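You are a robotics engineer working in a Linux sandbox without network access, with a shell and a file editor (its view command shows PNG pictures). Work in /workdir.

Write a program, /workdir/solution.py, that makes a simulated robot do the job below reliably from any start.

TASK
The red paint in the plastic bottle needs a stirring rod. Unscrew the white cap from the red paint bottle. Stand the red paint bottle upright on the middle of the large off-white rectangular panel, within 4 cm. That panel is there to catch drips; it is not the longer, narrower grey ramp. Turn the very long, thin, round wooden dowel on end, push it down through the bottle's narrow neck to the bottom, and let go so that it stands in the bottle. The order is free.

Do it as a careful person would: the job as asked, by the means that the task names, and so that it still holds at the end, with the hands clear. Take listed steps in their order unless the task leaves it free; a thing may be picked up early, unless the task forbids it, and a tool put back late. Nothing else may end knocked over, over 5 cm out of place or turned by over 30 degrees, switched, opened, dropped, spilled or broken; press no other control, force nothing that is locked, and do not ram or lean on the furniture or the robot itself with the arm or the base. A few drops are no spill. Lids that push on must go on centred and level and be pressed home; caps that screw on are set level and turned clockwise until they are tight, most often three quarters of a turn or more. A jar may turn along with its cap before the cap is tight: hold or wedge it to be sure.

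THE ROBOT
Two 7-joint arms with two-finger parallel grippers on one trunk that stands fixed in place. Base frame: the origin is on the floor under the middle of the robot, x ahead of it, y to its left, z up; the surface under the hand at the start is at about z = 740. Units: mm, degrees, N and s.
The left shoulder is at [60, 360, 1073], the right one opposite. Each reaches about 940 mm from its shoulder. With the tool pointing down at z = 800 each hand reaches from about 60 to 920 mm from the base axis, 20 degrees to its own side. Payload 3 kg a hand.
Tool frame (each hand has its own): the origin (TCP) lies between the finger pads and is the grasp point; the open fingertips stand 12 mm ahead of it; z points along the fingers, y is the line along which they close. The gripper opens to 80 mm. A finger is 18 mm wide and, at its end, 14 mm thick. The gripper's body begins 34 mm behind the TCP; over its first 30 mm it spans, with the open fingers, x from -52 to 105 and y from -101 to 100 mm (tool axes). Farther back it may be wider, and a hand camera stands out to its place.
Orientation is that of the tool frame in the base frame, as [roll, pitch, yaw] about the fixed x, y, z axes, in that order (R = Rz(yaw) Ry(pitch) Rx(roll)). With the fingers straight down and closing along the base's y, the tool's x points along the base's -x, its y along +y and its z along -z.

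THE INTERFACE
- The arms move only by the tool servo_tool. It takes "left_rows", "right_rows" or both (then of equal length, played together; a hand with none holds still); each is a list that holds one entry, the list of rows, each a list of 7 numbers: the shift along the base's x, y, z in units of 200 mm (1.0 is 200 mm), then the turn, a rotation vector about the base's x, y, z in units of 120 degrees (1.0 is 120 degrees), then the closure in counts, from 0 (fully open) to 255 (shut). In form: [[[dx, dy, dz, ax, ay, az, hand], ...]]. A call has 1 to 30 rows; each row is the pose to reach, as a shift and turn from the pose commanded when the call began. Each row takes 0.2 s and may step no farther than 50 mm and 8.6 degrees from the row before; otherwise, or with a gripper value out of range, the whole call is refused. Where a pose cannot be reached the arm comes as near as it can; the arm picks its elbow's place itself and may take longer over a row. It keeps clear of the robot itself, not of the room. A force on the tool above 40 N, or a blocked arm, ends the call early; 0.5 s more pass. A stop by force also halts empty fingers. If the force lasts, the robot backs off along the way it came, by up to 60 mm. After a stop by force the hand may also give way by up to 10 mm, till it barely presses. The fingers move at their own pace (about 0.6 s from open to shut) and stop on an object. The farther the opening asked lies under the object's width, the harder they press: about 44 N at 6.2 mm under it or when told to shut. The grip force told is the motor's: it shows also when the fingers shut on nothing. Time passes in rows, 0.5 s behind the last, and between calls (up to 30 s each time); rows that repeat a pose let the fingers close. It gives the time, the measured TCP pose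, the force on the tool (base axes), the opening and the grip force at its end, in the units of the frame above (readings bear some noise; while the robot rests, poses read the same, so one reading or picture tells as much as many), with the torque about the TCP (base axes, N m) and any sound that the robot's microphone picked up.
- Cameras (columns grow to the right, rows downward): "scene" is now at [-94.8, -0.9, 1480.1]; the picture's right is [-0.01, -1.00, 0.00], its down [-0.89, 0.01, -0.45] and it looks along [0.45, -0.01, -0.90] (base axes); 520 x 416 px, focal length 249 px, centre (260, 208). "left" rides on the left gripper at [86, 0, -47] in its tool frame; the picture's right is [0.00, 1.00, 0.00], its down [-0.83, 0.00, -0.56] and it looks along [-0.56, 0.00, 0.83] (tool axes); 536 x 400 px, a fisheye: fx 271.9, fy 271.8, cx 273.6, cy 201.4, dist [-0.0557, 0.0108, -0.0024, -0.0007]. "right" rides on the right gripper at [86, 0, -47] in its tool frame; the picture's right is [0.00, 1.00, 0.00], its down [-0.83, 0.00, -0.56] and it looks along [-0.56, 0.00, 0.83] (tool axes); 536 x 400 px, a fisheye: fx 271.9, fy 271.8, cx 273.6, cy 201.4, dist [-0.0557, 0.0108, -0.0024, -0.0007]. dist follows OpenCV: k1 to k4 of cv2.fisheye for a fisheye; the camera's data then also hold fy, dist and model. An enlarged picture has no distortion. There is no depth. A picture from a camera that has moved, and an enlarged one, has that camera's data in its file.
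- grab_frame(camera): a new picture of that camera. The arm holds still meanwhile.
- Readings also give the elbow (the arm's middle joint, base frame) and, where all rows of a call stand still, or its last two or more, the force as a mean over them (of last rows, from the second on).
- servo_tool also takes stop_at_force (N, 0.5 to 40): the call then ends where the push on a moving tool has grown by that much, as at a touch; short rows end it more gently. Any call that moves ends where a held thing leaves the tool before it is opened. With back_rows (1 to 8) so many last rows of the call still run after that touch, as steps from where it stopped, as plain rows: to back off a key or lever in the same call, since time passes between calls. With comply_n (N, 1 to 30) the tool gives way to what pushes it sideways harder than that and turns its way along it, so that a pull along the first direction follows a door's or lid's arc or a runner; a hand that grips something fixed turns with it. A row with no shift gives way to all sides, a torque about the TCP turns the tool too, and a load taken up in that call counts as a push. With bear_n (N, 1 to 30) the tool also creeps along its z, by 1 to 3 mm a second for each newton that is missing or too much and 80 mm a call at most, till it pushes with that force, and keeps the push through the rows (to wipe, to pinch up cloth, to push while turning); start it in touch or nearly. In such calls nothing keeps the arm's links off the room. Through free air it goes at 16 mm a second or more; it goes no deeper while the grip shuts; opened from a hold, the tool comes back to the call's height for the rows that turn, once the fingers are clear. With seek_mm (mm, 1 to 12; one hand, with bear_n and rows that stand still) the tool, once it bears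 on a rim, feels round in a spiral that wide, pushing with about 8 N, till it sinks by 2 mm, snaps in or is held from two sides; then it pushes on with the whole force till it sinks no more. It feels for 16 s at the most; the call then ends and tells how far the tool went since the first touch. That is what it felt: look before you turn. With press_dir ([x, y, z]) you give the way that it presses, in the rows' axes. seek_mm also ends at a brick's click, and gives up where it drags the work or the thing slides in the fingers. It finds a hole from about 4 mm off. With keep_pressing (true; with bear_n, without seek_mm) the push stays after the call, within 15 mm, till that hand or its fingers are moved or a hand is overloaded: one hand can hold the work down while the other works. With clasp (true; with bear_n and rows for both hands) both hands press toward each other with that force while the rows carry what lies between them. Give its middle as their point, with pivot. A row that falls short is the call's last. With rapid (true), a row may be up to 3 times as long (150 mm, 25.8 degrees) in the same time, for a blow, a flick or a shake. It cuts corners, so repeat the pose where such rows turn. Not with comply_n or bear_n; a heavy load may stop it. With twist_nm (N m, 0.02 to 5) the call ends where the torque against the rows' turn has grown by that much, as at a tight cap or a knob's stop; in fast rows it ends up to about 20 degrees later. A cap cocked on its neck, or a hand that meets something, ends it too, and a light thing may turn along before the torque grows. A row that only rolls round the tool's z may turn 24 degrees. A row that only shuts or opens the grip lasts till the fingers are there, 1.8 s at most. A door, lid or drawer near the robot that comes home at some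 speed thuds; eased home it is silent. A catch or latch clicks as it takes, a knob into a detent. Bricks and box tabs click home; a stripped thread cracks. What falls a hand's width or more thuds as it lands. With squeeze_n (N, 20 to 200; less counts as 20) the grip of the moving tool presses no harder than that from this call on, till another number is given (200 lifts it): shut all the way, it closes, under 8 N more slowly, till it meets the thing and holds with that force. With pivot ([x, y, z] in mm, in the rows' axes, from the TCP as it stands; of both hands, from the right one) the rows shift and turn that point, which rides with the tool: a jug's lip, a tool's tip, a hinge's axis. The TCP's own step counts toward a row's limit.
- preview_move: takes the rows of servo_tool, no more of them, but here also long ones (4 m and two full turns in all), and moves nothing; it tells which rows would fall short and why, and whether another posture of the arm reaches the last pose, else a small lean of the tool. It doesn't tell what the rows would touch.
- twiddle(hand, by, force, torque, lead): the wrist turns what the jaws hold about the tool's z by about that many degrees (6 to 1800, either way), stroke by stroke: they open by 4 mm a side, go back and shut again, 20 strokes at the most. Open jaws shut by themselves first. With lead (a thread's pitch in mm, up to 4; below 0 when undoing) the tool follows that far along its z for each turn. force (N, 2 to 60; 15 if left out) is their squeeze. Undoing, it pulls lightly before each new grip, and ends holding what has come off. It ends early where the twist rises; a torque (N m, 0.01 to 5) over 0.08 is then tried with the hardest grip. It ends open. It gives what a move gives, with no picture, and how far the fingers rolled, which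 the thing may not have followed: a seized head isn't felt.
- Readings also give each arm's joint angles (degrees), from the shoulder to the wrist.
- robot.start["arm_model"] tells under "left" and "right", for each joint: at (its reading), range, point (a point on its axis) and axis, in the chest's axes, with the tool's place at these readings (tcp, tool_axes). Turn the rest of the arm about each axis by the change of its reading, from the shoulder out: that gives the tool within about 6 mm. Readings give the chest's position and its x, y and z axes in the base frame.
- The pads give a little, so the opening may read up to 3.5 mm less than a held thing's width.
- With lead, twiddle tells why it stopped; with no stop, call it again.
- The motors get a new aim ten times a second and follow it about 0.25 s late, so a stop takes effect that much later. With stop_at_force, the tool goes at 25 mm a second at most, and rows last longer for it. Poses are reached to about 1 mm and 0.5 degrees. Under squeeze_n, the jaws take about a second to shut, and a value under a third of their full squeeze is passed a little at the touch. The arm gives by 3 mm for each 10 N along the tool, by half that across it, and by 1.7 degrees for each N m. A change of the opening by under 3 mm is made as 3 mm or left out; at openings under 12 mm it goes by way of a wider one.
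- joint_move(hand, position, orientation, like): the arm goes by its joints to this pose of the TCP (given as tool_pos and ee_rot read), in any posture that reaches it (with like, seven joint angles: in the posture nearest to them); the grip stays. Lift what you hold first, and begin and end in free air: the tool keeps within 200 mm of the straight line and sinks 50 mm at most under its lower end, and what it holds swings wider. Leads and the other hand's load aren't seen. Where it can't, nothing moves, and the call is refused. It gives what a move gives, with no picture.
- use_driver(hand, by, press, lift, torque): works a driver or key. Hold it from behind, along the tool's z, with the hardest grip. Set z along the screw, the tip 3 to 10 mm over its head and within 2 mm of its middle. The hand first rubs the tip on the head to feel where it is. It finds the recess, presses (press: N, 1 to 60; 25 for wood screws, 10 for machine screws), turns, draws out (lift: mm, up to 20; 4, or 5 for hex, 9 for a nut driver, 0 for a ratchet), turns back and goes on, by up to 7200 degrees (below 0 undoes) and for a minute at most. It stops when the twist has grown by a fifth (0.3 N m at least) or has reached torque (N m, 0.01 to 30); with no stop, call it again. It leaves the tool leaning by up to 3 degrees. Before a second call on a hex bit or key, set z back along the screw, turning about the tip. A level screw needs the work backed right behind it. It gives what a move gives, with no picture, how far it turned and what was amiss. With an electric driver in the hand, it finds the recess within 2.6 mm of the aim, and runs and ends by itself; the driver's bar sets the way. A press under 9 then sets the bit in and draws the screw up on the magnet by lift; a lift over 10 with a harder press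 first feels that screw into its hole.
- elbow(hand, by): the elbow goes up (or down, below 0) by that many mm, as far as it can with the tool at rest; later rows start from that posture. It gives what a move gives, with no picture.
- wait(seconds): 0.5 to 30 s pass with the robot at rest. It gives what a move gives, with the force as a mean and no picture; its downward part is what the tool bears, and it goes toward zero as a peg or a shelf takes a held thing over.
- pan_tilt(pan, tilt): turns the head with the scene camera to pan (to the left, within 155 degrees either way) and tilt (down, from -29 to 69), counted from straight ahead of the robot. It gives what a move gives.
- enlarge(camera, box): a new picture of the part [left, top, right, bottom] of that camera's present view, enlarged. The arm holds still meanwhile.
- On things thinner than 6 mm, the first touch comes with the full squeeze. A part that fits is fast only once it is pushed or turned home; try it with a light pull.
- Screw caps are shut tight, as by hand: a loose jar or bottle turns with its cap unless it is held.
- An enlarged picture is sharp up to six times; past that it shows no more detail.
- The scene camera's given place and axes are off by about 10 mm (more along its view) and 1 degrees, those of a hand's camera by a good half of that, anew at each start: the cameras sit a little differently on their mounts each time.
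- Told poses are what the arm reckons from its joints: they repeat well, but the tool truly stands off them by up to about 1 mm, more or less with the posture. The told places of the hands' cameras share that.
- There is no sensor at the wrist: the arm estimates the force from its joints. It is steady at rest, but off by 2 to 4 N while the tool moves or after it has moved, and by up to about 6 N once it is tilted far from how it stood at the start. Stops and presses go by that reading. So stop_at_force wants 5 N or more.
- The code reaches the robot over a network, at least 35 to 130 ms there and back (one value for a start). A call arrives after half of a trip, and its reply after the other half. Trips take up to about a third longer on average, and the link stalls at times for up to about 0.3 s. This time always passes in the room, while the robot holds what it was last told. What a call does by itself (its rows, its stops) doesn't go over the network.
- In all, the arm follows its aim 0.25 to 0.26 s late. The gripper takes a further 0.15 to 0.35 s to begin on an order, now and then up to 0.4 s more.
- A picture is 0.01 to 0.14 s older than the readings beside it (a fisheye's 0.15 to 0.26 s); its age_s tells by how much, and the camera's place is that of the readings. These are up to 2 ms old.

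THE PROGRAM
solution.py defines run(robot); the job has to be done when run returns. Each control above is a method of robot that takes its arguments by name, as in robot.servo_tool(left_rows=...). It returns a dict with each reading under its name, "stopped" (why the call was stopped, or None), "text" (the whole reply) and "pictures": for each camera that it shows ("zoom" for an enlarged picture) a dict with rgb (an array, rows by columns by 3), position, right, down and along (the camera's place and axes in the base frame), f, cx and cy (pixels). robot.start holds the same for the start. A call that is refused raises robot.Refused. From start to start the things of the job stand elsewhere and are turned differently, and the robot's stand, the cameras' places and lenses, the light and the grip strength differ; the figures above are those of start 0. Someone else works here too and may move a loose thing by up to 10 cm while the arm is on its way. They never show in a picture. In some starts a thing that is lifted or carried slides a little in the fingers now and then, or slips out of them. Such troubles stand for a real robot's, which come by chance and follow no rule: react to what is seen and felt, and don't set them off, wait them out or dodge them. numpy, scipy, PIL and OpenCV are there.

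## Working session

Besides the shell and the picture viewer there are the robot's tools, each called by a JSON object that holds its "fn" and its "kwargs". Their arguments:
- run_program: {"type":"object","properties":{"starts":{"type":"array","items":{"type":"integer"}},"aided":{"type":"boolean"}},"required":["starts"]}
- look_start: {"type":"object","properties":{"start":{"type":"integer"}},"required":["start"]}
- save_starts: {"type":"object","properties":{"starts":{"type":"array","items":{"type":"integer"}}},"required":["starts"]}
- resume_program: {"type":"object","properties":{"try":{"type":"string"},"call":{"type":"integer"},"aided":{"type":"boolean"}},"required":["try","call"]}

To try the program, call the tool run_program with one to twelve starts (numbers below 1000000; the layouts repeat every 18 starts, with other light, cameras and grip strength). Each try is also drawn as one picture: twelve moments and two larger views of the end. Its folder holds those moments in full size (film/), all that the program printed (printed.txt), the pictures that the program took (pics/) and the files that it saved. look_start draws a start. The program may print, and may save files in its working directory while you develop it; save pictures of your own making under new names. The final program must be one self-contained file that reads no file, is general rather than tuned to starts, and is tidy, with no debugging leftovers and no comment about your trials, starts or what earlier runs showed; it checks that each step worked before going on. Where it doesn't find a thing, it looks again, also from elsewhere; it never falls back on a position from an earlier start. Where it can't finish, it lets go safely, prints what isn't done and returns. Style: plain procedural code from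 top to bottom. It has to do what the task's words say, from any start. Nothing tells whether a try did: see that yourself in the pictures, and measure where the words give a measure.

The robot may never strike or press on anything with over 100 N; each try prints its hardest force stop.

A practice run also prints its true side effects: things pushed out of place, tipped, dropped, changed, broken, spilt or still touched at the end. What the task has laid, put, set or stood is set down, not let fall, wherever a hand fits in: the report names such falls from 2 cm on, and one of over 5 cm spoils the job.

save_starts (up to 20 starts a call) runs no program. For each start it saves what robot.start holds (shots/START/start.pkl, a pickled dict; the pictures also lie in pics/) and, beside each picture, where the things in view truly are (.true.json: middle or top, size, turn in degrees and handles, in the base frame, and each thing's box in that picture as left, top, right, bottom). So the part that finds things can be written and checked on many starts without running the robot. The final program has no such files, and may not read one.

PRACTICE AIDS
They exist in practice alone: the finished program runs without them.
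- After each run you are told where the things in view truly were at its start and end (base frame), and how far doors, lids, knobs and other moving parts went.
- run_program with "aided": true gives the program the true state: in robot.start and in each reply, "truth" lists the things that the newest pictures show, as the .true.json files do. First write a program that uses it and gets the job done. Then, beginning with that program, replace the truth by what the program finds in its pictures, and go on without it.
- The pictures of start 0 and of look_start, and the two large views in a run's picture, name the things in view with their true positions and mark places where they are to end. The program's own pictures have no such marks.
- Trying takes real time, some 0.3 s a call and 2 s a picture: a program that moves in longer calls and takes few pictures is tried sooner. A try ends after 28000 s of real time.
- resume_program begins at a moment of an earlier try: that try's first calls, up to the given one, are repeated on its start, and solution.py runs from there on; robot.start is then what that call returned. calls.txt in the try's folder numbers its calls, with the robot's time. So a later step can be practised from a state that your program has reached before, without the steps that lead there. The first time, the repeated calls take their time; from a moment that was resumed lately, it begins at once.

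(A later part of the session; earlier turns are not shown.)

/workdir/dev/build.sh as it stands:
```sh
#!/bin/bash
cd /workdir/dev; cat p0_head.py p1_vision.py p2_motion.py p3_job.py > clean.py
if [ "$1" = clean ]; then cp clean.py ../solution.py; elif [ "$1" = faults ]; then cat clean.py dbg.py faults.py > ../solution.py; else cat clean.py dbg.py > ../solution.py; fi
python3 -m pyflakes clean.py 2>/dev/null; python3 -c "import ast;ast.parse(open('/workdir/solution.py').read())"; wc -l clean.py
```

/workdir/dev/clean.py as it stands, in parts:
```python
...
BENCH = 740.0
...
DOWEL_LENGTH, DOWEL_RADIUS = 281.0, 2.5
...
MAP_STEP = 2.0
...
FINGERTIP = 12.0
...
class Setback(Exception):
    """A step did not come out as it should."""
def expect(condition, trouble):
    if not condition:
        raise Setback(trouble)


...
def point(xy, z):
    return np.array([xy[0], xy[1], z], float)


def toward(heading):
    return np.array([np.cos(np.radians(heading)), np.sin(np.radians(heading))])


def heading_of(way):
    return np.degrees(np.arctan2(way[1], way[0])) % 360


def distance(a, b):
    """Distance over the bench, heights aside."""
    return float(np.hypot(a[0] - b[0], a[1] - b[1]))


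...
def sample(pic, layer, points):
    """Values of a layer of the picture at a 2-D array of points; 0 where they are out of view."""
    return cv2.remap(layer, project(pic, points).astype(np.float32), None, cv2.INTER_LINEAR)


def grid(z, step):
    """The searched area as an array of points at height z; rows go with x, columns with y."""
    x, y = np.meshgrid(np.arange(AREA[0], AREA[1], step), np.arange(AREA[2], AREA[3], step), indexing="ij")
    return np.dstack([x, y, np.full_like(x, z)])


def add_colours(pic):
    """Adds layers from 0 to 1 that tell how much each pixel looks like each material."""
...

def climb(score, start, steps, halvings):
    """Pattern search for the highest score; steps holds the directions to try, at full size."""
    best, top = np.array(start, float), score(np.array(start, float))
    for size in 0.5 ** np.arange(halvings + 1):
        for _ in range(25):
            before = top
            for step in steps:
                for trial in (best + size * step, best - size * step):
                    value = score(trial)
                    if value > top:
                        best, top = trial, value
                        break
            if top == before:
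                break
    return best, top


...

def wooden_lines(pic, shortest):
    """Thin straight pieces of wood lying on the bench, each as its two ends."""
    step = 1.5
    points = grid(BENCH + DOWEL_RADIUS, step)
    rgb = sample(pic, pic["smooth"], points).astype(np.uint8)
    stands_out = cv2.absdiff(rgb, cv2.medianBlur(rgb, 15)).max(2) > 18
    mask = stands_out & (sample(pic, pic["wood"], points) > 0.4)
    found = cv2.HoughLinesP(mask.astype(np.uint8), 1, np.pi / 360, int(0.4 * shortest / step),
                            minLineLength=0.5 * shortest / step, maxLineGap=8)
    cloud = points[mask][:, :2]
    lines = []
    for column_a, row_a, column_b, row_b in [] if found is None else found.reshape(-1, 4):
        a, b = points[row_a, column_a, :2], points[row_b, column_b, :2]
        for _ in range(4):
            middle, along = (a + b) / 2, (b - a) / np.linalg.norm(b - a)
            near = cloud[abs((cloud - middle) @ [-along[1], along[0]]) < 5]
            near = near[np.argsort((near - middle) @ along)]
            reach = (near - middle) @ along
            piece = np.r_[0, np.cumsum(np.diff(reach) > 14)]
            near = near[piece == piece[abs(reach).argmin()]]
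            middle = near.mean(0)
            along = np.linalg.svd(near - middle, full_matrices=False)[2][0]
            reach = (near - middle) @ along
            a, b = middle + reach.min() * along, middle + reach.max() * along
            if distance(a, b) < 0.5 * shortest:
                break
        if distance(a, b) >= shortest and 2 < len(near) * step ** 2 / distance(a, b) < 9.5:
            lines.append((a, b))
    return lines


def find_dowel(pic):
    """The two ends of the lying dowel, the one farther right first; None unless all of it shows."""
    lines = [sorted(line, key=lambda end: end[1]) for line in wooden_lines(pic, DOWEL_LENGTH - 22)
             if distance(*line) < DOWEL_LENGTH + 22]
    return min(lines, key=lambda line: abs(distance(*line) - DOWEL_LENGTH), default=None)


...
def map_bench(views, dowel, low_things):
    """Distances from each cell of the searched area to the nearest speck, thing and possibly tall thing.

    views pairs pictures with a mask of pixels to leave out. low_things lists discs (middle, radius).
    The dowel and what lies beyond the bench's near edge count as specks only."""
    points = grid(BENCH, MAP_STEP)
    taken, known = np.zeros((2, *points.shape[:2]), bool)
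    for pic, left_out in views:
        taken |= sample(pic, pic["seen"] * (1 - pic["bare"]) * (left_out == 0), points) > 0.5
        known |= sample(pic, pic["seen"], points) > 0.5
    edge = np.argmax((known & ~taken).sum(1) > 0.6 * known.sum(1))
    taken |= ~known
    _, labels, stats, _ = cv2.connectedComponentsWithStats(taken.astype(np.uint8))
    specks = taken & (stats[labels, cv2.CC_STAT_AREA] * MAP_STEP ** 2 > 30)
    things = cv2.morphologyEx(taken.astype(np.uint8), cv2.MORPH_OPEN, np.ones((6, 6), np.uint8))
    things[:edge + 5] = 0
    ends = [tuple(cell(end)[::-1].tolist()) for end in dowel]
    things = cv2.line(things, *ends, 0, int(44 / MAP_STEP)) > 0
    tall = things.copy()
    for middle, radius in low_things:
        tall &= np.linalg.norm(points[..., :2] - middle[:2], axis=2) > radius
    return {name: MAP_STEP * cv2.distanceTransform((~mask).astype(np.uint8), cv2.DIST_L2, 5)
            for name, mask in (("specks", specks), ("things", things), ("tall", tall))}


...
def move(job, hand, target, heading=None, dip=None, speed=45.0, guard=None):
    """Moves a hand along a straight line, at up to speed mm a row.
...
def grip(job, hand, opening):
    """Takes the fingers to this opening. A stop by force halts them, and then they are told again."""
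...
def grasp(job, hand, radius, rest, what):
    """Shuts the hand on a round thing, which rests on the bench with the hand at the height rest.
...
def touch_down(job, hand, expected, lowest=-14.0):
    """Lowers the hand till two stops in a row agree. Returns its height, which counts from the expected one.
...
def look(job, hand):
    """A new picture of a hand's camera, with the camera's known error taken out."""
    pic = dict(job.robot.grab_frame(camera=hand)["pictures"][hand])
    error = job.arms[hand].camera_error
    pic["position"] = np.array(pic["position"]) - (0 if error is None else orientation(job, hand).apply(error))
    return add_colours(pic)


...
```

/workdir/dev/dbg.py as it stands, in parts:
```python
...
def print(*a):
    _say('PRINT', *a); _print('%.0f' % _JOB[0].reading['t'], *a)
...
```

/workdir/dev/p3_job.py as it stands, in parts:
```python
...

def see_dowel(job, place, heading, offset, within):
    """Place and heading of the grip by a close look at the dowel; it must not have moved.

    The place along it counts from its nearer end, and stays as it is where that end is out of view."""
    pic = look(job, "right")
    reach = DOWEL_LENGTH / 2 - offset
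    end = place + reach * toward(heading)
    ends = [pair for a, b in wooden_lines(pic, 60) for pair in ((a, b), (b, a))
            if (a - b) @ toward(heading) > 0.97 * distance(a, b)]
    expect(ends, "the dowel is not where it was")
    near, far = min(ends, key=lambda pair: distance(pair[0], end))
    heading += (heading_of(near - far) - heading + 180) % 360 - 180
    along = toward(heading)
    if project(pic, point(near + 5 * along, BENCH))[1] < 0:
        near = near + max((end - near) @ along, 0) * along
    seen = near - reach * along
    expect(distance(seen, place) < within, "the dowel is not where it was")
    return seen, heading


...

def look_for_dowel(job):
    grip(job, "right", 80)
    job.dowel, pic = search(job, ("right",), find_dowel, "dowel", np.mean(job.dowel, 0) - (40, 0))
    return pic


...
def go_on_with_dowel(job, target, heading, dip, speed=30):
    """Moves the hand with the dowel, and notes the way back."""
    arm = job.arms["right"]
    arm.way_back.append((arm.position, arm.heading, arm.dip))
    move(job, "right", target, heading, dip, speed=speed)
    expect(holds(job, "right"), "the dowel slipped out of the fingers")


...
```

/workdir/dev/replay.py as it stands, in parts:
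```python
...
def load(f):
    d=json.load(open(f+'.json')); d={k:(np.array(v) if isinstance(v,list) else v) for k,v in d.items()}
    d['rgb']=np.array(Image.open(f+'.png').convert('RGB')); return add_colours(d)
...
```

```bash
cd /workdir; for s in 402 404 405; do ls runs/030_start$s/pics | grep png | sed 's/.png//' | tr '\n' ' '; echo; done; cat dev/replay.py | head -40
cat > dev/sheet.py <<'E'
import sys
from PIL import Image, ImageDraw
run,out,*names=sys.argv[1:]
W,H=536,400
im=Image.new('RGB',(W*3,H*((len(names)+2)//3)))
for i,n in enumerate(names):
    p=Image.open(f'runs/{run}/pics/{n}.png').convert('RGB'); ImageDraw.Draw(p).text((4,4),n,fill=(255,255,0))
    im.paste(p,((i%3)*W,(i//3)*H))
im.save(out)
E
python3 dev/sheet.py 030_start402 /tmp/s402.png $(ls runs/030_start402/pics | grep right.png | sed 's/.png//' | awk -F_ '$1>95' | head -9)
```

```text
000_left 000_right 000_scene 002_left 004_right 008_right 010_right 013_right 015_right 019_right 022_right 025_right 027_right 038_right 043_right 049_right 050_left 096_left 101_right 105_right 108_right 116_right 121_right 123_right 131_right 136_right 138_right 146_right 151_right 153_right 161_right 165_right 168_right 176_right 180_right 182_right 188_left 190_left 192_left 194_left 197_left 199_left 201_left 203_left 205_left 207_left 209_left 211_left 214_left 216_left 218_zoom 228_left 
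000_left 000_right 000_scene 002_left 004_right 008_right 010_right 013_right 015_right 018_right 021_right 024_right 026_right 029_right 040_right 045_right 051_right 052_left 098_left 103_right 107_right 110_right 115_right 126_right 130_right 133_right 137_right 146_left 148_left 151_left 167_left 169_left 171_left 173_left 176_left 178_left 180_left 182_left 184_left 186_left 188_left 191_left 193_left 195_zoom 205_left 
000_left 000_right 000_scene 002_left 004_right 008_right 011_right 013_right 016_right 019_right 023_right 026_right 028_right 031_right 033_right 036_right 047_right 052_right 058_right 059_left 104_left 109_right 114_right 116_right 121_right 129_left 132_left 135_left 151_left 155_right 160_right 162_right 166_right 175_left 177_left 180_left 195_left 197_left 199_left 201_left 204_left 206_left 208_left 210_left 212_left 214_left 217_left 219_left 221_left 223_left 225_left 227_left 229_left 231_left 233_zoom 245_left 
import sys, json, glob, os
import numpy as np
from PIL import Image
sys.path.insert(0,'/workdir/dev')
from clean import *
np.set_printoptions(precision=1, suppress=True)
def load(f):
    d=json.load(open(f+'.json')); d={k:(np.array(v) if isinstance(v,list) else v) for k,v in d.items()}
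    d['rgb']=np.array(Image.open(f+'.png').convert('RGB')); return add_colours(d)
if __name__=='__main__':
    run_, first = sys.argv[1], int(sys.argv[2])
    ref=None
    for f in sorted(glob.glob('runs/%s/pics/*_left.png'%run_)):
        n=int(os.path.basename(f)[:3])
        if n<first: continue
        pic=load(f[:-4])
        if pic['along'][2]<-0.7: print(n,'from above'); continue
        tcp=pic['position']-[0,47,86]
        guess=tcp+(ref if ref is not None else [0,0,-58])
        b,m=fit_bottle(pic,guess,OPEN_BOTTLE,height=True)
        if ref is None: err=b-(tcp+[0,0,-58]); 
        ref=b-tcp
        print(n,'tcp',tcp,'base',b-err,'rel',b-err-tcp,'match %.2f'%m)
```

View /tmp/s402.png

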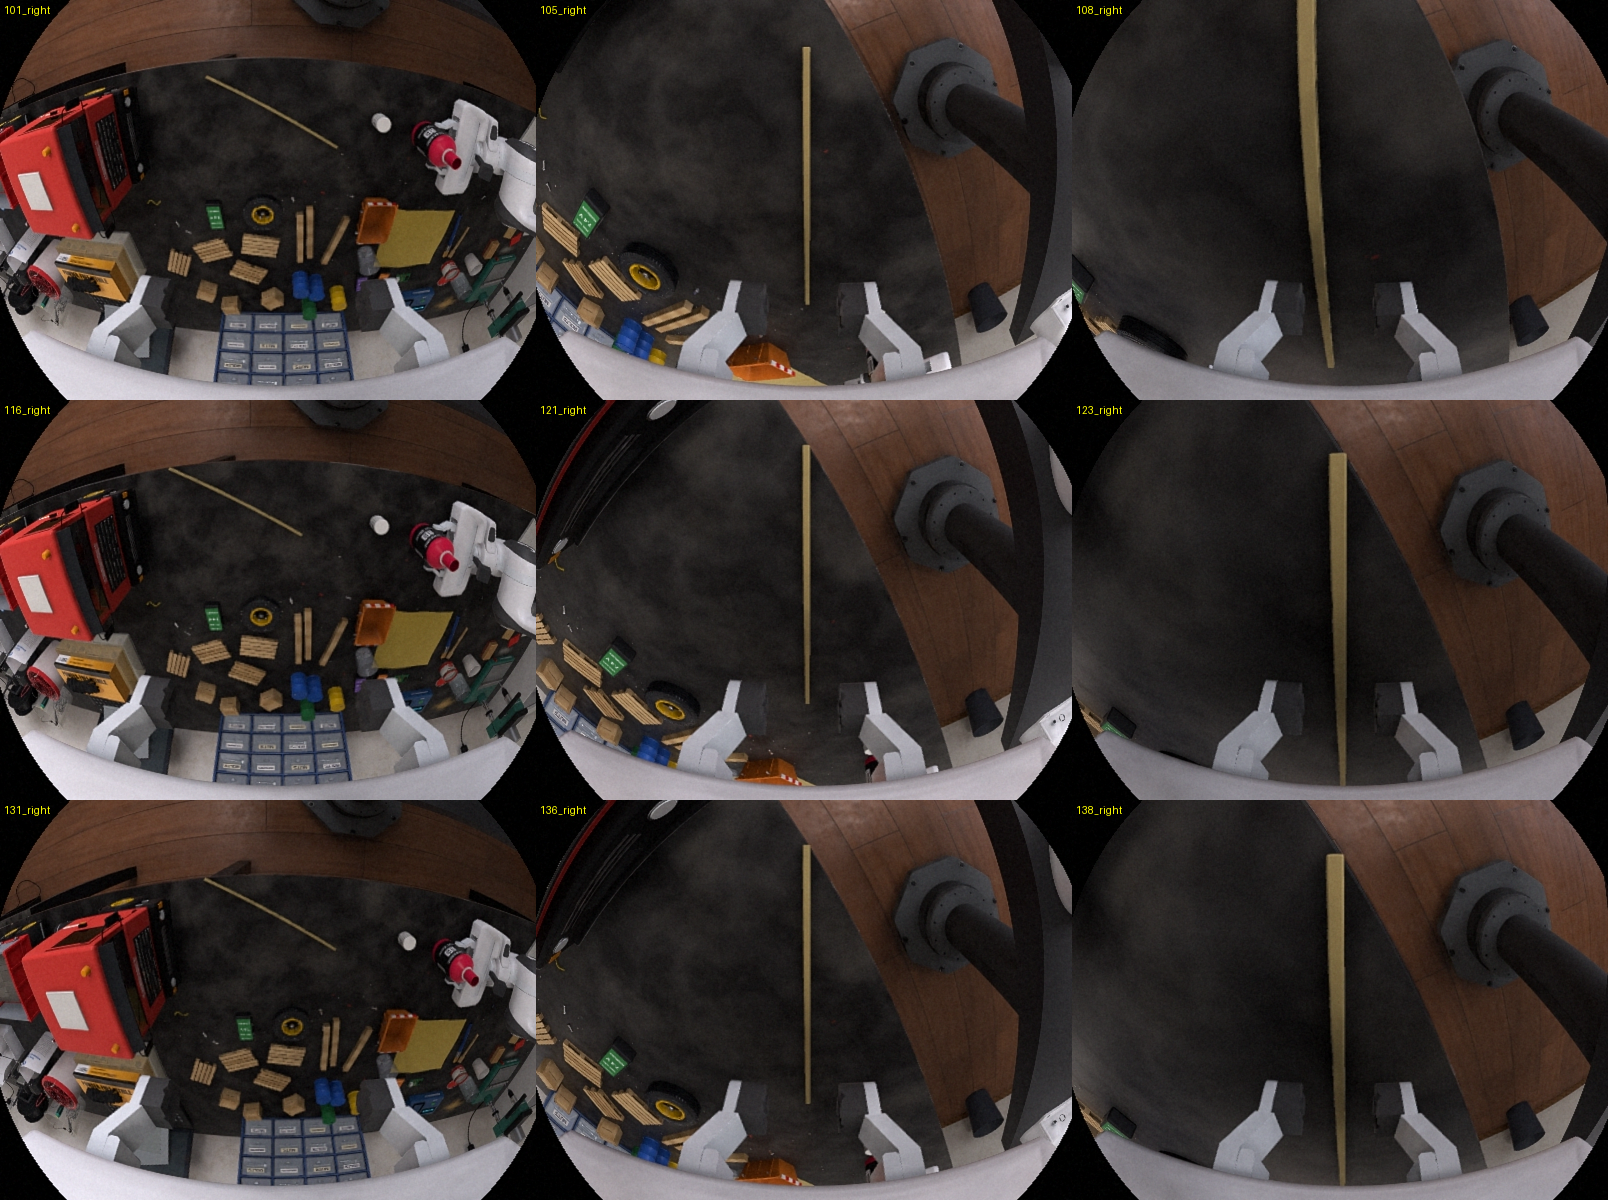

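```bash
cd /workdir; cat > /tmp/r402.py <<'E'
import sys; sys.path.insert(0,'/workdir/dev')
from replay import *
tiles=[]
for n in ['116','121','123','136','138','153']:
    pic=load(f'runs/030_start402/pics/{n}_right')
    print(n,pic['position'],[(a,b,round(distance(a,b))) for a,b in wooden_lines(pic,60)][:6])
    step=1.5; points=grid(BENCH+DOWEL_RADIUS,step)
    rgb=sample(pic,pic['smooth'],points).astype(np.uint8)
    so=cv2.absdiff(rgb,cv2.medianBlur(rgb,15)).max(2)>18
    w=sample(pic,pic['wood'],points)>0.4
    m=np.dstack([so,w,so&w]).astype(np.uint8)*255
    sl=(slice(60,240),slice(60,300))
    tiles.append(cv2.resize(np.vstack([np.clip(rgb[sl]*1.6,0,255).astype(np.uint8),m[sl]]),None,fx=2,fy=2,interpolation=cv2.INTER_NEAREST))
Image.fromarray(np.hstack(tiles[1:4])).save('/tmp/m402.png')
E
python3 /tmp/r402.py
```

```text
116 [ 325.3 -271.1 1212.6] [(array([ 359.8, -457.4]), array([ 498. , -219.1]), 276), (array([ 359.8, -457.4]), array([ 498. , -219.1]), 276), (array([ 359.8, -457.4]), array([ 498. , -219.1]), 276), (array([ 839.1, -207.3]), array([ 766.8, -212.4]), 72), (array([ 909.7, -526.9]), array([ 816.1, -489.6]), 101), (array([ 675.1, -221.4]), array([ 823.7, -180. ]), 154)]
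121 [ 354.8 -455.5  927.5] [(array([ 357.8, -454.8]), array([ 494.3, -219.3]), 272), (array([ 858.4, -530. ]), array([ 796.2, -481.6]), 79), (array([ 357.8, -454.8]), array([ 494.3, -219.3]), 272), (array([ 357.8, -454.8]), array([ 494.3, -219.3]), 272), (array([ 857.2, -529.6]), array([ 796. , -481.9]), 78), (array([ 357.8, -454.8]), array([ 494.3, -219.3]), 272)]
123 [ 354.4 -457.   813.5] [(array([ 350.3, -468.3]), array([ 479.2, -245.6]), 257), (array([ 350.3, -468.3]), array([ 479.2, -245.6]), 257), (array([ 350.3, -468.3]), array([ 479.2, -245.6]), 257), (array([ 350.3, -468.3]), array([ 479.2, -245.6]), 257)]
136 [ 355.  -455.2  928. ] [(array([ 357.7, -455. ]), array([ 493.9, -219.9]), 272), (array([ 357.7, -455. ]), array([ 493.9, -219.9]), 272), (array([ 904.9, -520.2]), array([ 798.4, -480.2]), 114), (array([ 904.9, -520.2]), array([ 798.3, -480.5]), 114), (array([ 833.6, -535.1]), array([ 798.9, -482.7]), 63), (array([ 357.7, -455. ]), array([ 493.9, -219.9]), 272)]
138 [ 353.7 -457.1  813.7] [(array([ 350.5, -468.2]), array([ 477.7, -248.6]), 254), (array([ 350.5, -468.2]), array([ 477.7, -248.6]), 254), (array([ 350.5, -468.2]), array([ 477.7, -248.6]), 254), (array([ 350.5, -468.2]), array([ 477.7, -248.6]), 254), (array([ 350.5, -468.2]), array([ 477.7, -248.6]), 254)]
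153 [ 354.1 -456.8  813.2] [(array([ 350.5, -468.2]), array([ 478.5, -246.7]), 256), (array([ 350.5, -468.2]), array([ 478.5, -246.7]), 256), (array([ 350.5, -468.2]), array([ 478.5, -246.7]), 256)]
```

View /tmp/m402.png

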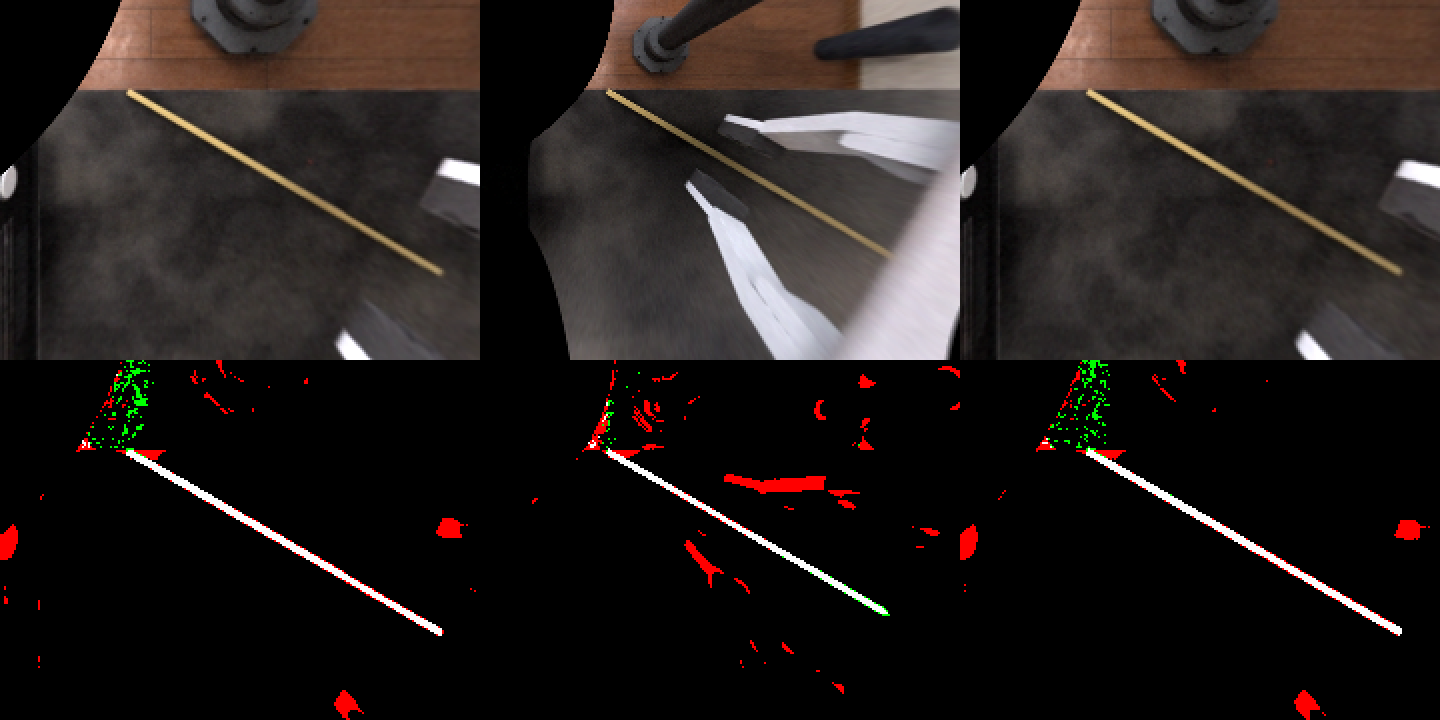

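```bash
cd /workdir; python3 dev/sheet.py 030_start405 /tmp/s405.png 121_right 132_left 135_left 166_right 177_left 180_left; python3 dev/sheet.py 030_start404 /tmp/s404.png 103_right 115_right 126_right; sed -n 88,106p runs/030_start404/calls.txt | tr '\n' ';'
```

```text
88 143.7 s grab_frame;89 144.8 s servo_tool;90 145.5 s servo_tool;91 147.4 s servo_tool;92 148.6 s servo_tool;93 148.6 s grab_frame;94 149.9 s servo_tool;95 151.7 s servo_tool;96 153.7 s servo_tool;97 154.9 s servo_tool;98 156.0 s servo_tool;99 157.4 s servo_tool;100 158.9 s servo_tool;101 162.1 s servo_tool;102 162.2 s grab_frame;103 164.2 s servo_tool;104 167.3 s servo_tool;105 168.9 s servo_tool;106 168.9 s grab_frame;
```

View /tmp/s405.png

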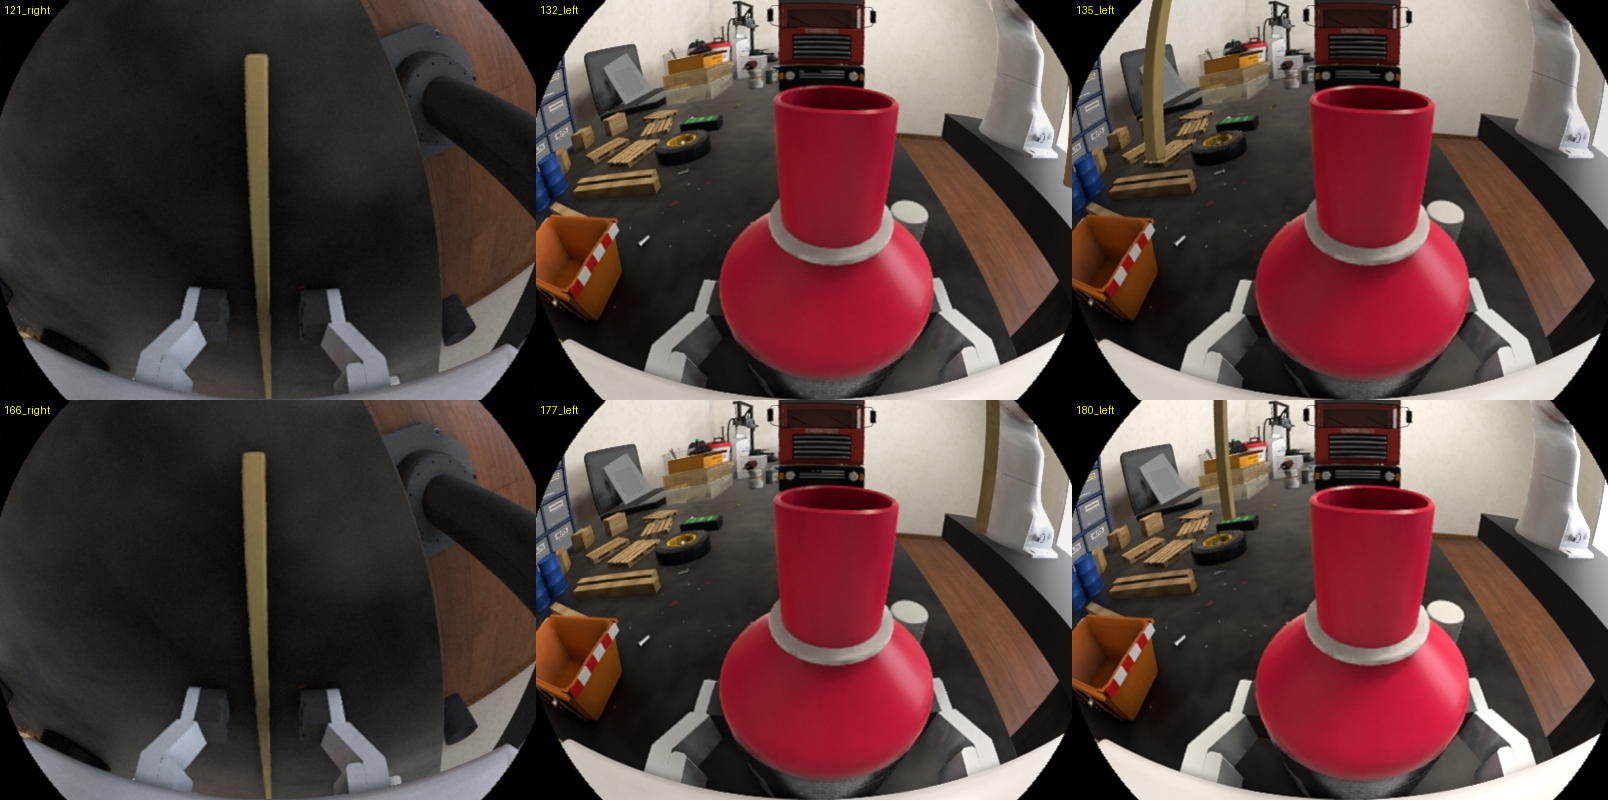

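View /tmp/s404.png

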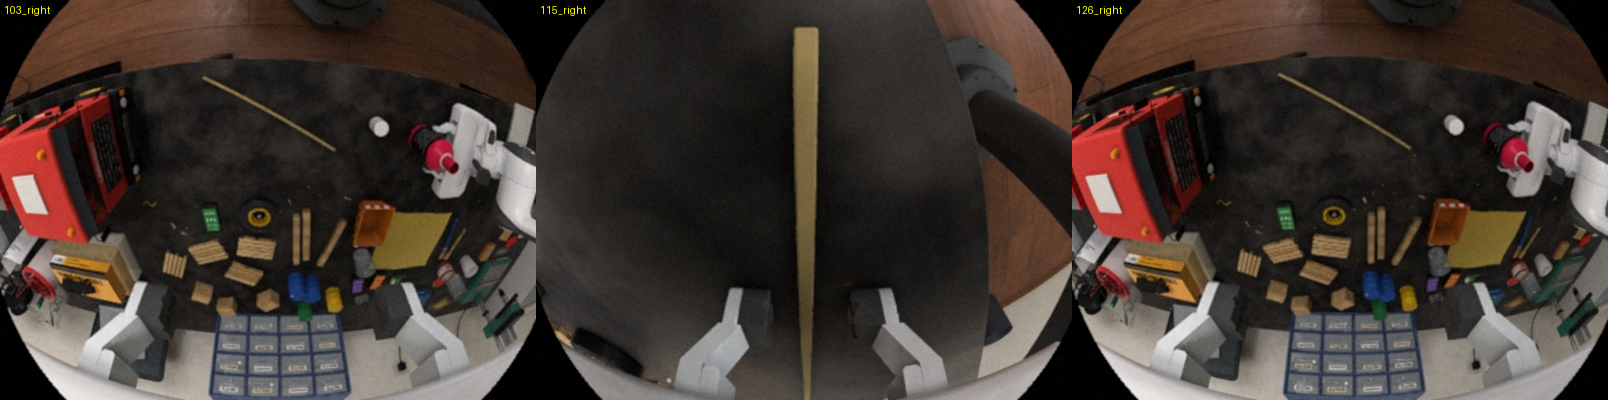

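```bash
cd /workdir; python3 - <<'E'
p='dev/p1_vision.py'; s=open(p).read()
a='''def climb(score'''
b='''def large_patches(mask, least):
    """The mask without its patches of fewer than least cells."""
    _, labels, stats, _ = cv2.connectedComponentsWithStats(mask.astype(np.uint8))
    return mask & (stats[labels, cv2.CC_STAT_AREA] >= least)


def climb(score'''
assert s.count(a)==1; s=s.replace(a,b)
a='''    mask = stands_out & (sample(pic, pic["wood"], points) > 0.4)
'''
b='''    mask = large_patches(stands_out & (sample(pic, pic["wood"], points) > 0.4), 16)
'''
assert a in s; s=s.replace(a,b)
a='''    _, labels, stats, _ = cv2.connectedComponentsWithStats(taken.astype(np.uint8))
    specks = taken & (stats[labels, cv2.CC_STAT_AREA] * MAP_STEP ** 2 > 30)
'''
b='''    specks = large_patches(taken, 8)
'''
assert a in s; s=s.replace(a,b)
open(p,'w').write(s)
p='dev/p3_job.py'; s=open(p).read()
a='''    expect(distance(seen, place) < within, "the dowel is not where it was")
    return seen, heading
'''
b='''    lengthwise, sideways = abs(np.array([along, toward(heading + 90)]) @ (seen - place))
    expect(lengthwise < 30 and sideways < within, "the dowel is not where it was")
    return seen, heading
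'''
assert a in s; s=s.replace(a,b)
a='''a close look at the dowel; it must not have moved.
'''
b='''a close look at the dowel, which has to lie within so many mm sideways.
'''
assert a in s; s=s.replace(a,b)
open(p,'w').write(s)
E
dev/build.sh clean; awk 'length>120' solution.py
cat > /tmp/cmp.py <<'E'
import sys,glob,json,os,importlib.util,re
import numpy as np
from PIL import Image
from multiprocessing import Pool
def mod(p,n):
    sp=importlib.util.spec_from_file_location(n,p); m=importlib.util.module_from_spec(sp); sp.loader.exec_module(m); return m
old=mod('/workdir/dev/final_v2.py','o'); new=mod('/workdir/dev/clean.py','n')
def load(f):
    d=json.load(open(f+'.json')); d={k:(np.array(v) if isinstance(v,list) else v) for k,v in d.items()}
    d['rgb']=np.array(Image.open(f+'.png').convert('RGB')); return new.add_colours(d)
def one(f):
    d=json.load(open(f+'.json'))
    if d['along'][2]>-0.7: return None
    pic=load(f); z=pic['position'][2]
    if z>1150:
        r=[m.find_dowel(pic) for m in (old,new)]
        return f,'high',[None if x is None else float(new.distance(*x)) for x in r]
    if pic['position'][1]>-180: return None
    r=[]
    for m in (old,new):
        ls=[sorted(l,key=lambda e:e[1]) for l in m.wooden_lines(pic,60)]
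        ls=[l for l in ls if new.distance(l[0],pic['position'])<70]
        r.append(max(ls,key=lambda l:new.distance(*l))[0] if ls else None)
    return f,'close',r
if __name__=='__main__':
    fs=[f[:-4] for r in ('021','025','026','027','030','024','023','020','019','018') for f in sorted(glob.glob(f'/workdir/runs/{r}_*/pics/*_right.png')) if not f.endswith('000_right.png')]
    with Pool(os.cpu_count()) as p: R=[r for r in p.map(one,fs,8) if r]
    H=[r for r in R if r[1]=='high']; C=[r for r in R if r[1]=='close']
    for i,n in enumerate(('old','new')):
        L=np.array([r[2][i] for r in H if r[2][i]]); print(n,'high',len(H),'found',len(L),'len',L.min().round(),np.percentile(L,[5,50,95]).round(),L.max().round())
    for r in H:
        if (r[2][0] is None)!=(r[2][1] is None) or (r[2][0] and abs(r[2][0]-r[2][1])>3): print(r)
    print('close',len(C))
    for f,_,(a,b) in C:
        if (a is None)!=(b is None) or (a is not None and new.distance(a,b)>2): print(f,a,b)
E
time python3 /tmp/cmp.py
```

```text
1036 clean.py
old high 243 found 172 len 263.0 [274. 282. 290.] 293.0
new high 243 found 177 len 261.0 [273. 282. 290.] 293.0
('/workdir/runs/018_start112/pics/134_right', 'high', [293.1378852837478, 287.16116406613463])
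('/workdir/runs/018_start112/pics/149_right', 'high', [278.24984680801, 271.3004208558488])
('/workdir/runs/018_start112/pics/163_right', 'high', [None, 273.81075756774385])
('/workdir/runs/018_start112/pics/166_right', 'high', [None, 286.44081880898744])
('/workdir/runs/018_start112/pics/187_right', 'high', [279.47226617535387, 272.99890899517703])
('/workdir/runs/018_start112/pics/201_right', 'high', [None, 269.4316061780196])
('/workdir/runs/018_start113/pics/202_right', 'high', [290.74034607478944, 278.9122751700887])
('/workdir/runs/018_start115/pics/188_right', 'high', [267.50716239125455, None])
('/workdir/runs/018_start116/pics/163_right', 'high', [291.56736215935723, 283.81582271390147])
('/workdir/runs/018_start117/pics/152_right', 'high', [None, 289.59108552458264])
('/workdir/runs/018_start117/pics/173_right', 'high', [None, 289.50388597304453])
('/workdir/runs/018_start117/pics/185_right', 'high', [None, 288.4989061722886])
('/workdir/runs/018_start117/pics/197_right', 'high', [None, 288.49949725727936])
('/workdir/runs/018_start117/pics/205_right', 'high', [290.3535400388256, None])
close 291
/workdir/runs/026_start135/pics/128_right [ 348.08931432 -420.38184522] [ 349.90938862 -417.32057183]
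/workdir/runs/026_start135/pics/135_right [ 347.98053706 -421.81673127] [ 350.56445896 -417.45584737]
/workdir/runs/030_start402/pics/123_right [ 350.2759165  -468.29096714] [ 357.8468687 -455.0709362]
/workdir/runs/030_start402/pics/138_right [ 350.47058469 -468.16528712] [ 357.73398298 -455.635568  ]
/workdir/runs/030_start402/pics/153_right [ 350.52166687 -468.20130861] [ 358.10727165 -454.98384352]
/workdir/runs/030_start402/pics/168_right [ 351.38106024 -466.79959422] [ 357.81175873 -455.68051466]
/workdir/runs/018_start112/pics/172_right [ 491.65695277 -220.61924555] None
real	1m41.825s
user	3m3.074s
sys	0m14.724s
```

```bash
cd /workdir; cat > /tmp/r2.py <<'E'
import sys; sys.path.insert(0,'/workdir/dev')
from replay import *
tiles=[]
for n in ['018_start115/pics/188','018_start117/pics/205','018_start112/pics/172']:
    pic=load(f'runs/{n}_right')
    ls={tuple(np.r_[a,b].round()) for a,b in wooden_lines(pic,60) if max(a[0],b[0])<680}
    print(n,pic['position'],[(l,round(distance(l[:2],l[2:]))) for l in map(np.array,ls)])
    step=1.5; points=grid(BENCH+DOWEL_RADIUS,step)
    rgb=sample(pic,pic['smooth'],points).astype(np.uint8)
    so=cv2.absdiff(rgb,cv2.medianBlur(rgb,15)).max(2)>18
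    w=sample(pic,pic['wood'],points)>0.4
    m=np.dstack([so&w,large_patches(so&w,16),large_patches(so&w,16)]).astype(np.uint8)*255
    sl=(slice(80,330),slice(220,500))
    tiles.append(cv2.resize(np.vstack([np.clip(rgb[sl]*1.6,0,255).astype(np.uint8),m[sl]]),None,fx=2,fy=2,interpolation=cv2.INTER_NEAREST))
Image.fromarray(np.hstack(tiles)).save('/tmp/m2.png')
E
python3 /tmp/r2.py
```

```text
018_start115/pics/188 [ 417.3   15.3 1213. ] [(array([547.,  73., 539., 140.]), 67), (array([ 558., -124.,  547.,   54.]), 178)]
018_start117/pics/205 [ 306.2   37.6 1213.1] [(array([ 486., -118.,  438.,   56.]), 180), (array([ 380., -640.,  373., -563.]), 77), (array([410., 163., 435.,  72.]), 94)]
018_start112/pics/172 [ 482.3 -274.4  813. ] [(array([ 513., -149.,  543.,  -41.]), 112)]
```

View /tmp/m2.png

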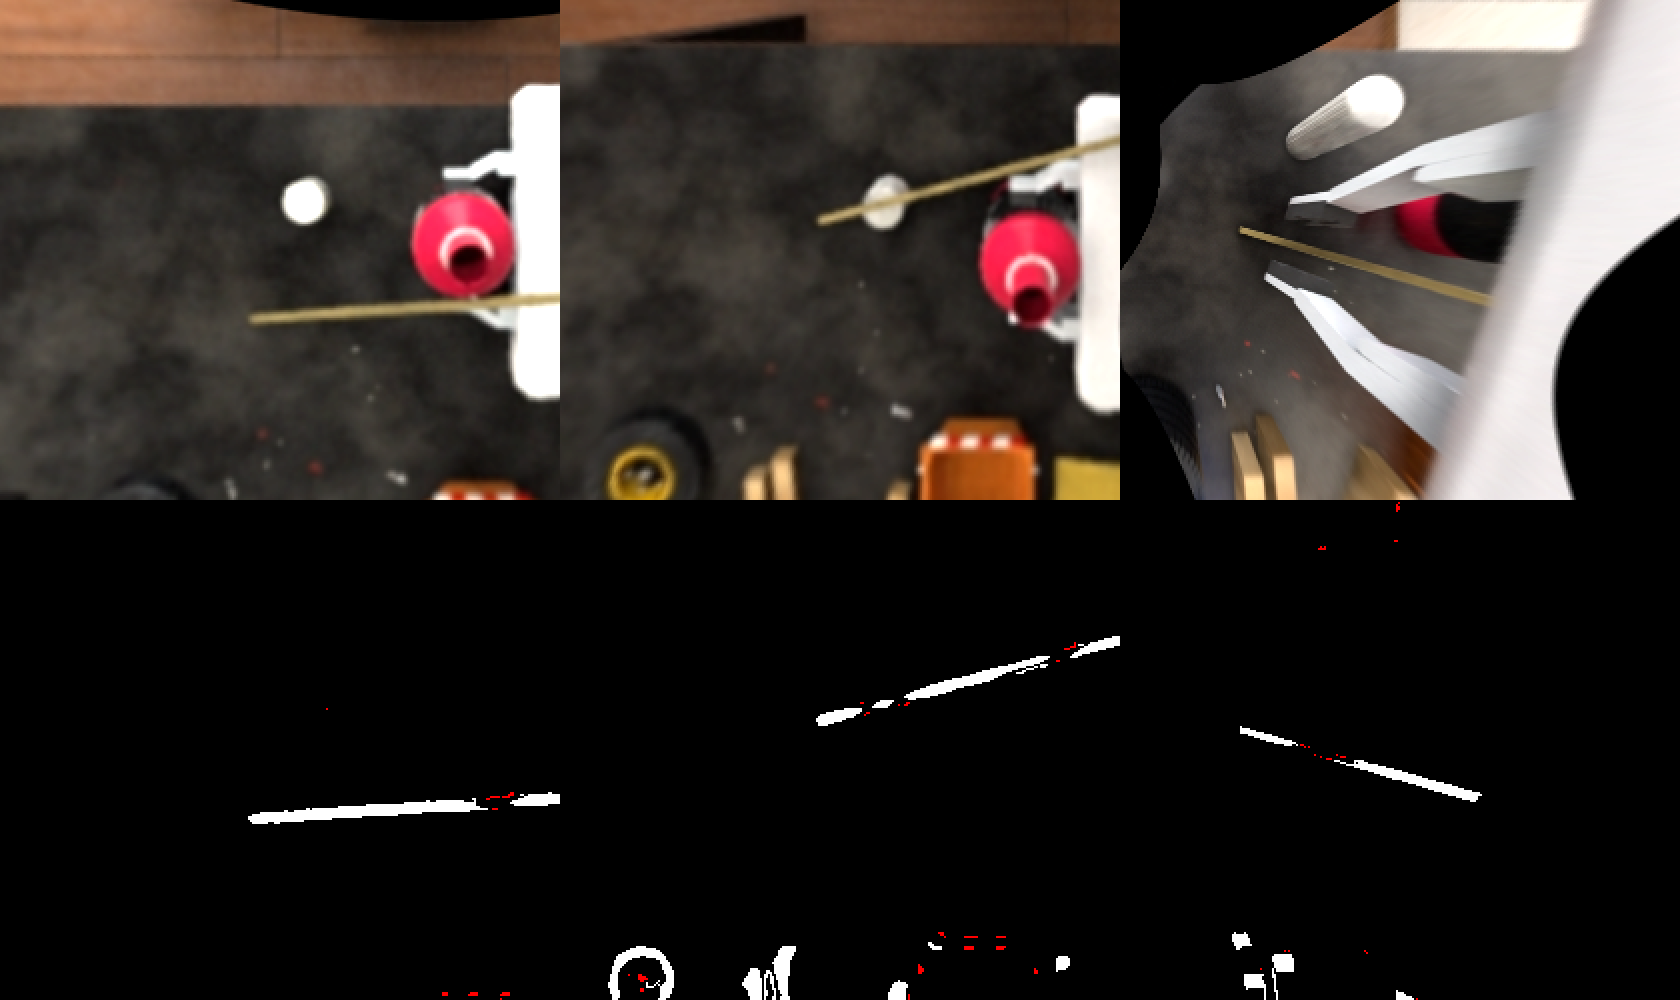

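```bash
cd /workdir; python3 - <<'E'
import re
p='dev/p1_vision.py'; s=open(p).read()
i=s.index('def wooden_lines'); j=s.index('def find_dowel')
s=s[:i]+'''def wooden_lines(pic, shortest):
    """Thin straight pieces of wood lying on the bench, each as its two ends. Specks may join them, not end them."""
    step = 1.5
    points = grid(BENCH + DOWEL_RADIUS, step)
    rgb = sample(pic, pic["smooth"], points).astype(np.uint8)
    stands_out = cv2.absdiff(rgb, cv2.medianBlur(rgb, 15)).max(2) > 18
    mask = stands_out & (sample(pic, pic["wood"], points) > 0.4)
    found = cv2.HoughLinesP(mask.astype(np.uint8), 1, np.pi / 360, int(0.4 * shortest / step),
                            minLineLength=0.5 * shortest / step, maxLineGap=8)
    cloud, solid = points[mask][:, :2], large_patches(mask, 16)[mask]
    lines = []
    for column_a, row_a, column_b, row_b in [] if found is None else found.reshape(-1, 4):
        a, b = points[row_a, column_a, :2], points[row_b, column_b, :2]
        for _ in range(4):
            middle, along = (a + b) / 2, (b - a) / np.linalg.norm(b - a)
            reach = (cloud - middle) @ along
            row = np.flatnonzero(abs((cloud - middle) @ [-along[1], along[0]]) < 5)
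            row = row[np.argsort(reach[row])]
            piece = np.r_[0, np.cumsum(np.diff(reach[row]) > 14)]
            near = cloud[row[(piece == piece[abs(reach[row]).argmin()]) & solid[row]]]
            if len(near) < 16:
                break
            middle = near.mean(0)
            along = np.linalg.svd(near - middle, full_matrices=False)[2][0]
            reach = (near - middle) @ along
            a, b = middle + reach.min() * along, middle + reach.max() * along
            if distance(a, b) < 0.5 * shortest:
                break
        if distance(a, b) >= shortest and 2 < len(near) * step ** 2 / distance(a, b) < 9.5:
            lines.append((a, b))
    return lines


'''+s[j:]
s=s.replace('row = np.flatnonzero(abs((cloud','band = np.flatnonzero(abs((cloud').replace('row = row[np.argsort(reach[row])]','band = band[np.argsort(reach[band])]').replace('np.diff(reach[row])','np.diff(reach[band])').replace('cloud[row[(piece == piece[abs(reach[row]).argmin()]) & solid[row]]]','cloud[band[(piece == piece[abs(reach[band]).argmin()]) & solid[band]]]')
open(p,'w').write(s)
p='dev/p3_job.py'; s=open(p).read()
i=s.index('def see_dowel'); j=s.index('def look_for_dowel')
s=s[:i]+'''def see_dowel(job, place, heading, within):
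    """A close look at the dowel, which has to pass within so many mm of this place.

    Returns the nearest place on it, its heading, and how far it shows from there toward that heading."""
    lines = wooden_lines(look(job, "right"), 60)
    for a, b in sorted(lines, key=lambda line: -distance(*line)):
        turn = (heading_of(a - b) - heading + 90) % 180 - 90
        along = toward(heading + turn)
        nearest = a + ((place - a) @ along) * along
        first, last = sorted(np.array([a - place, b - place]) @ along)
        if abs(turn) < 14 and distance(nearest, place) < within and first < 80 and last > -80:
            return nearest, heading + turn, last
    raise Setback("the dowel is not where it was")


def pinch_dowel(job, place, heading, offset):
    """Pinches the dowel with the fingertips just clear of the bench, and lifts it a little."""
    rest = BENCH + FINGERTIP
    grip(job, "right", 30)
    move(job, "right", point(place, 1020), heading)
    move(job, "right", point(place, 880))
    place, heading, reach = see_dowel(job, place, heading, 25)
    shift = reach + offset - DOWEL_LENGTH / 2
    expect(abs(shift) < 30, "the dowel is not where it was")
    place = place + shift * toward(heading)
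    move(job, "right", point(place, rest + 14), heading, speed=25)
    place, heading, _ = see_dowel(job, place, heading, 8)
    move(job, "right", point(place, rest + 9), heading, speed=10)
    expect(touch_down(job, "right", rest, lowest=1.0) < 3, "the fingers do not get down to the dowel")
    see_dowel(job, place, heading, 7)
    grasp(job, "right", DOWEL_RADIUS, rest, "dowel")
    move(job, "right", point(place, rest + 28), speed=8)
    go_on_with_dowel(job, point(place, 930), heading, 90)


'''+s[j:]
open(p,'w').write(s)
E
dev/build.sh clean; awk 'length>120' solution.py
cat > /tmp/cmp.py <<'E'
import sys,glob,json,os,importlib.util,re
import numpy as np
from PIL import Image
from multiprocessing import Pool
def mod(p,n):
    sp=importlib.util.spec_from_file_location(n,p); m=importlib.util.module_from_spec(sp); sp.loader.exec_module(m); return m
old=mod('/workdir/dev/final_v2.py','o'); new=mod('/workdir/dev/clean.py','n')
def load(f):
    d=json.load(open(f+'.json')); d={k:(np.array(v) if isinstance(v,list) else v) for k,v in d.items()}
    d['rgb']=np.array(Image.open(f+'.png').convert('RGB')); return new.add_colours(d)
def one(f):
    d=json.load(open(f+'.json'))
    if d['along'][2]>-0.7: return None
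    z=d['position'][2]
    if z>1150:
        pic=load(f)
        r=[m.find_dowel(pic) for m in (old,new)]
        return f,'high',[None if x is None else float(new.distance(*x)) for x in r]
    if z>935 or d['position'][1]>-180: return None
    pic=load(f)
    h=new.heading_of(-pic['along']); place=pic['position'][:2]-86*new.toward(h)
    new.look=lambda job,hand: pic
    try: p,hh,reach=new.see_dowel(None,place,h,25); r=(z,new.distance(p,place),hh-h,reach)
    except new.Setback: r=(z,None,None,None)
    return f,'close',r
if __name__=='__main__':
    fs=[f[:-4] for r in ('021','025','026','027','030','024','023','020','019','018') for f in sorted(glob.glob(f'/workdir/runs/{r}_*/pics/*_right.png')) if not f.endswith('000_right.png')]
    with Pool(os.cpu_count()) as p: R=[r for r in p.map(one,fs,8) if r]
    H=[r for r in R if r[1]=='high']; C=[r for r in R if r[1]=='close']
    for i,n in enumerate(('old','new')):
        L=np.array([r[2][i] for r in H if r[2][i]]); print(n,'high',len(H),'found',len(L),'len',L.min().round(),np.percentile(L,[5,50,95]).round(),L.max().round())
    for r in H:
        if (r[2][0] is None)!=(r[2][1] is None): print(r)
    print('close',len(C))
    for f,_,(z,d,t,reach) in C:
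        if d is None or d>10 or abs(t)>2.5: print(f[14:],round(z),d and (round(d,1),round(t,1),round(reach)))
    print('reach at 880',sorted(round(r[2][3]) for r in C if r[2][0]>900 and r[2][1] is not None))
E
time python3 /tmp/cmp.py
```

```text
1034 clean.py
old high 243 found 172 len 263.0 [274. 282. 290.] 293.0
new high 243 found 173 len 261.0 [273. 282. 290.] 301.0
('/workdir/runs/018_start113/pics/173_right', 'high', [None, 301.23284428163896])
close 286
021_start206/pics/107_right 928 (10.3, np.float64(-0.0), 86)
026_start135/pics/113_right 814 (10.1, np.float64(-0.7), 99)
026_start137/pics/110_right 814 None
026_start141/pics/019_right 909 None
026_start141/pics/023_right 925 None
027_start303/pics/019_right 908 None
027_start303/pics/023_right 924 None
027_start303/pics/114_right 813 None
030_start402/pics/108_right 813 (10.2, np.float64(-0.2), 98)
030_start407/pics/118_right 928 (11.2, np.float64(0.2), 97)
030_start411/pics/019_right 909 None
030_start411/pics/022_right 924 None
024_start129/pics/108_right 928 (12.0, np.float64(0.0), 92)
023_start123/pics/019_right 908 None
023_start123/pics/023_right 923 None
018_start112/pics/138_right 927 (10.5, np.float64(9.1), 27)
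018_start112/pics/153_right 927 (8.8, np.float64(4.8), 29)
018_start112/pics/170_right 928 (10.0, np.float64(8.1), 27)
018_start112/pics/179_right 800 None
018_start112/pics/191_right 928 (8.4, np.float64(4.1), 28)
018_start112/pics/193_right 813 None
018_start112/pics/205_right 928 (7.7, np.float64(4.3), 28)
018_start112/pics/208_right 813 None
018_start113/pics/104_right 927 (13.6, np.float64(0.4), 87)
018_start113/pics/106_right 813 (10.1, np.float64(0.4), 86)
018_start113/pics/113_right 800 (10.9, np.float64(-0.2), 87)
018_start113/pics/127_right 928 (13.8, np.float64(-0.0), 87)
018_start113/pics/129_right 814 (11.0, np.float64(-0.1), 87)
018_start115/pics/192_right 927 (7.5, np.float64(8.0), 24)
018_start115/pics/194_right 814 None
018_start117/pics/209_right 928 (2.1, np.float64(5.0), 7)
reach at 880 [7, 22, 24, 27, 27, 28, 28, 29, 37, 43, 43, 44, 47, 79, 79, 80, 81, 81, 81, 81, 82, 82, 82, 83, 83, 83, 84, 84, 84, 84, 84, 84, 84, 84, 84, 84, 85, 85, 85, 85, 86, 86, 86, 86, 86, 86, 86, 86, 86, 86, 87, 87, 87, 87, 87, 87, 87, 87, 87, 88, 88, 88, 89, 89, 89, 89, 89, 90, 90, 90, 90, 90, 90, 91, 91, 91, 92, 92, 92, 93, 93, 93, 94, 95, 95, 96, 96, 97, 98, 99, 99, 101, 103, 108, 112, 113, 113, 113, 116, 117]
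real	1m6.885s
user	1m57.977s
sys	0m9.928s
```

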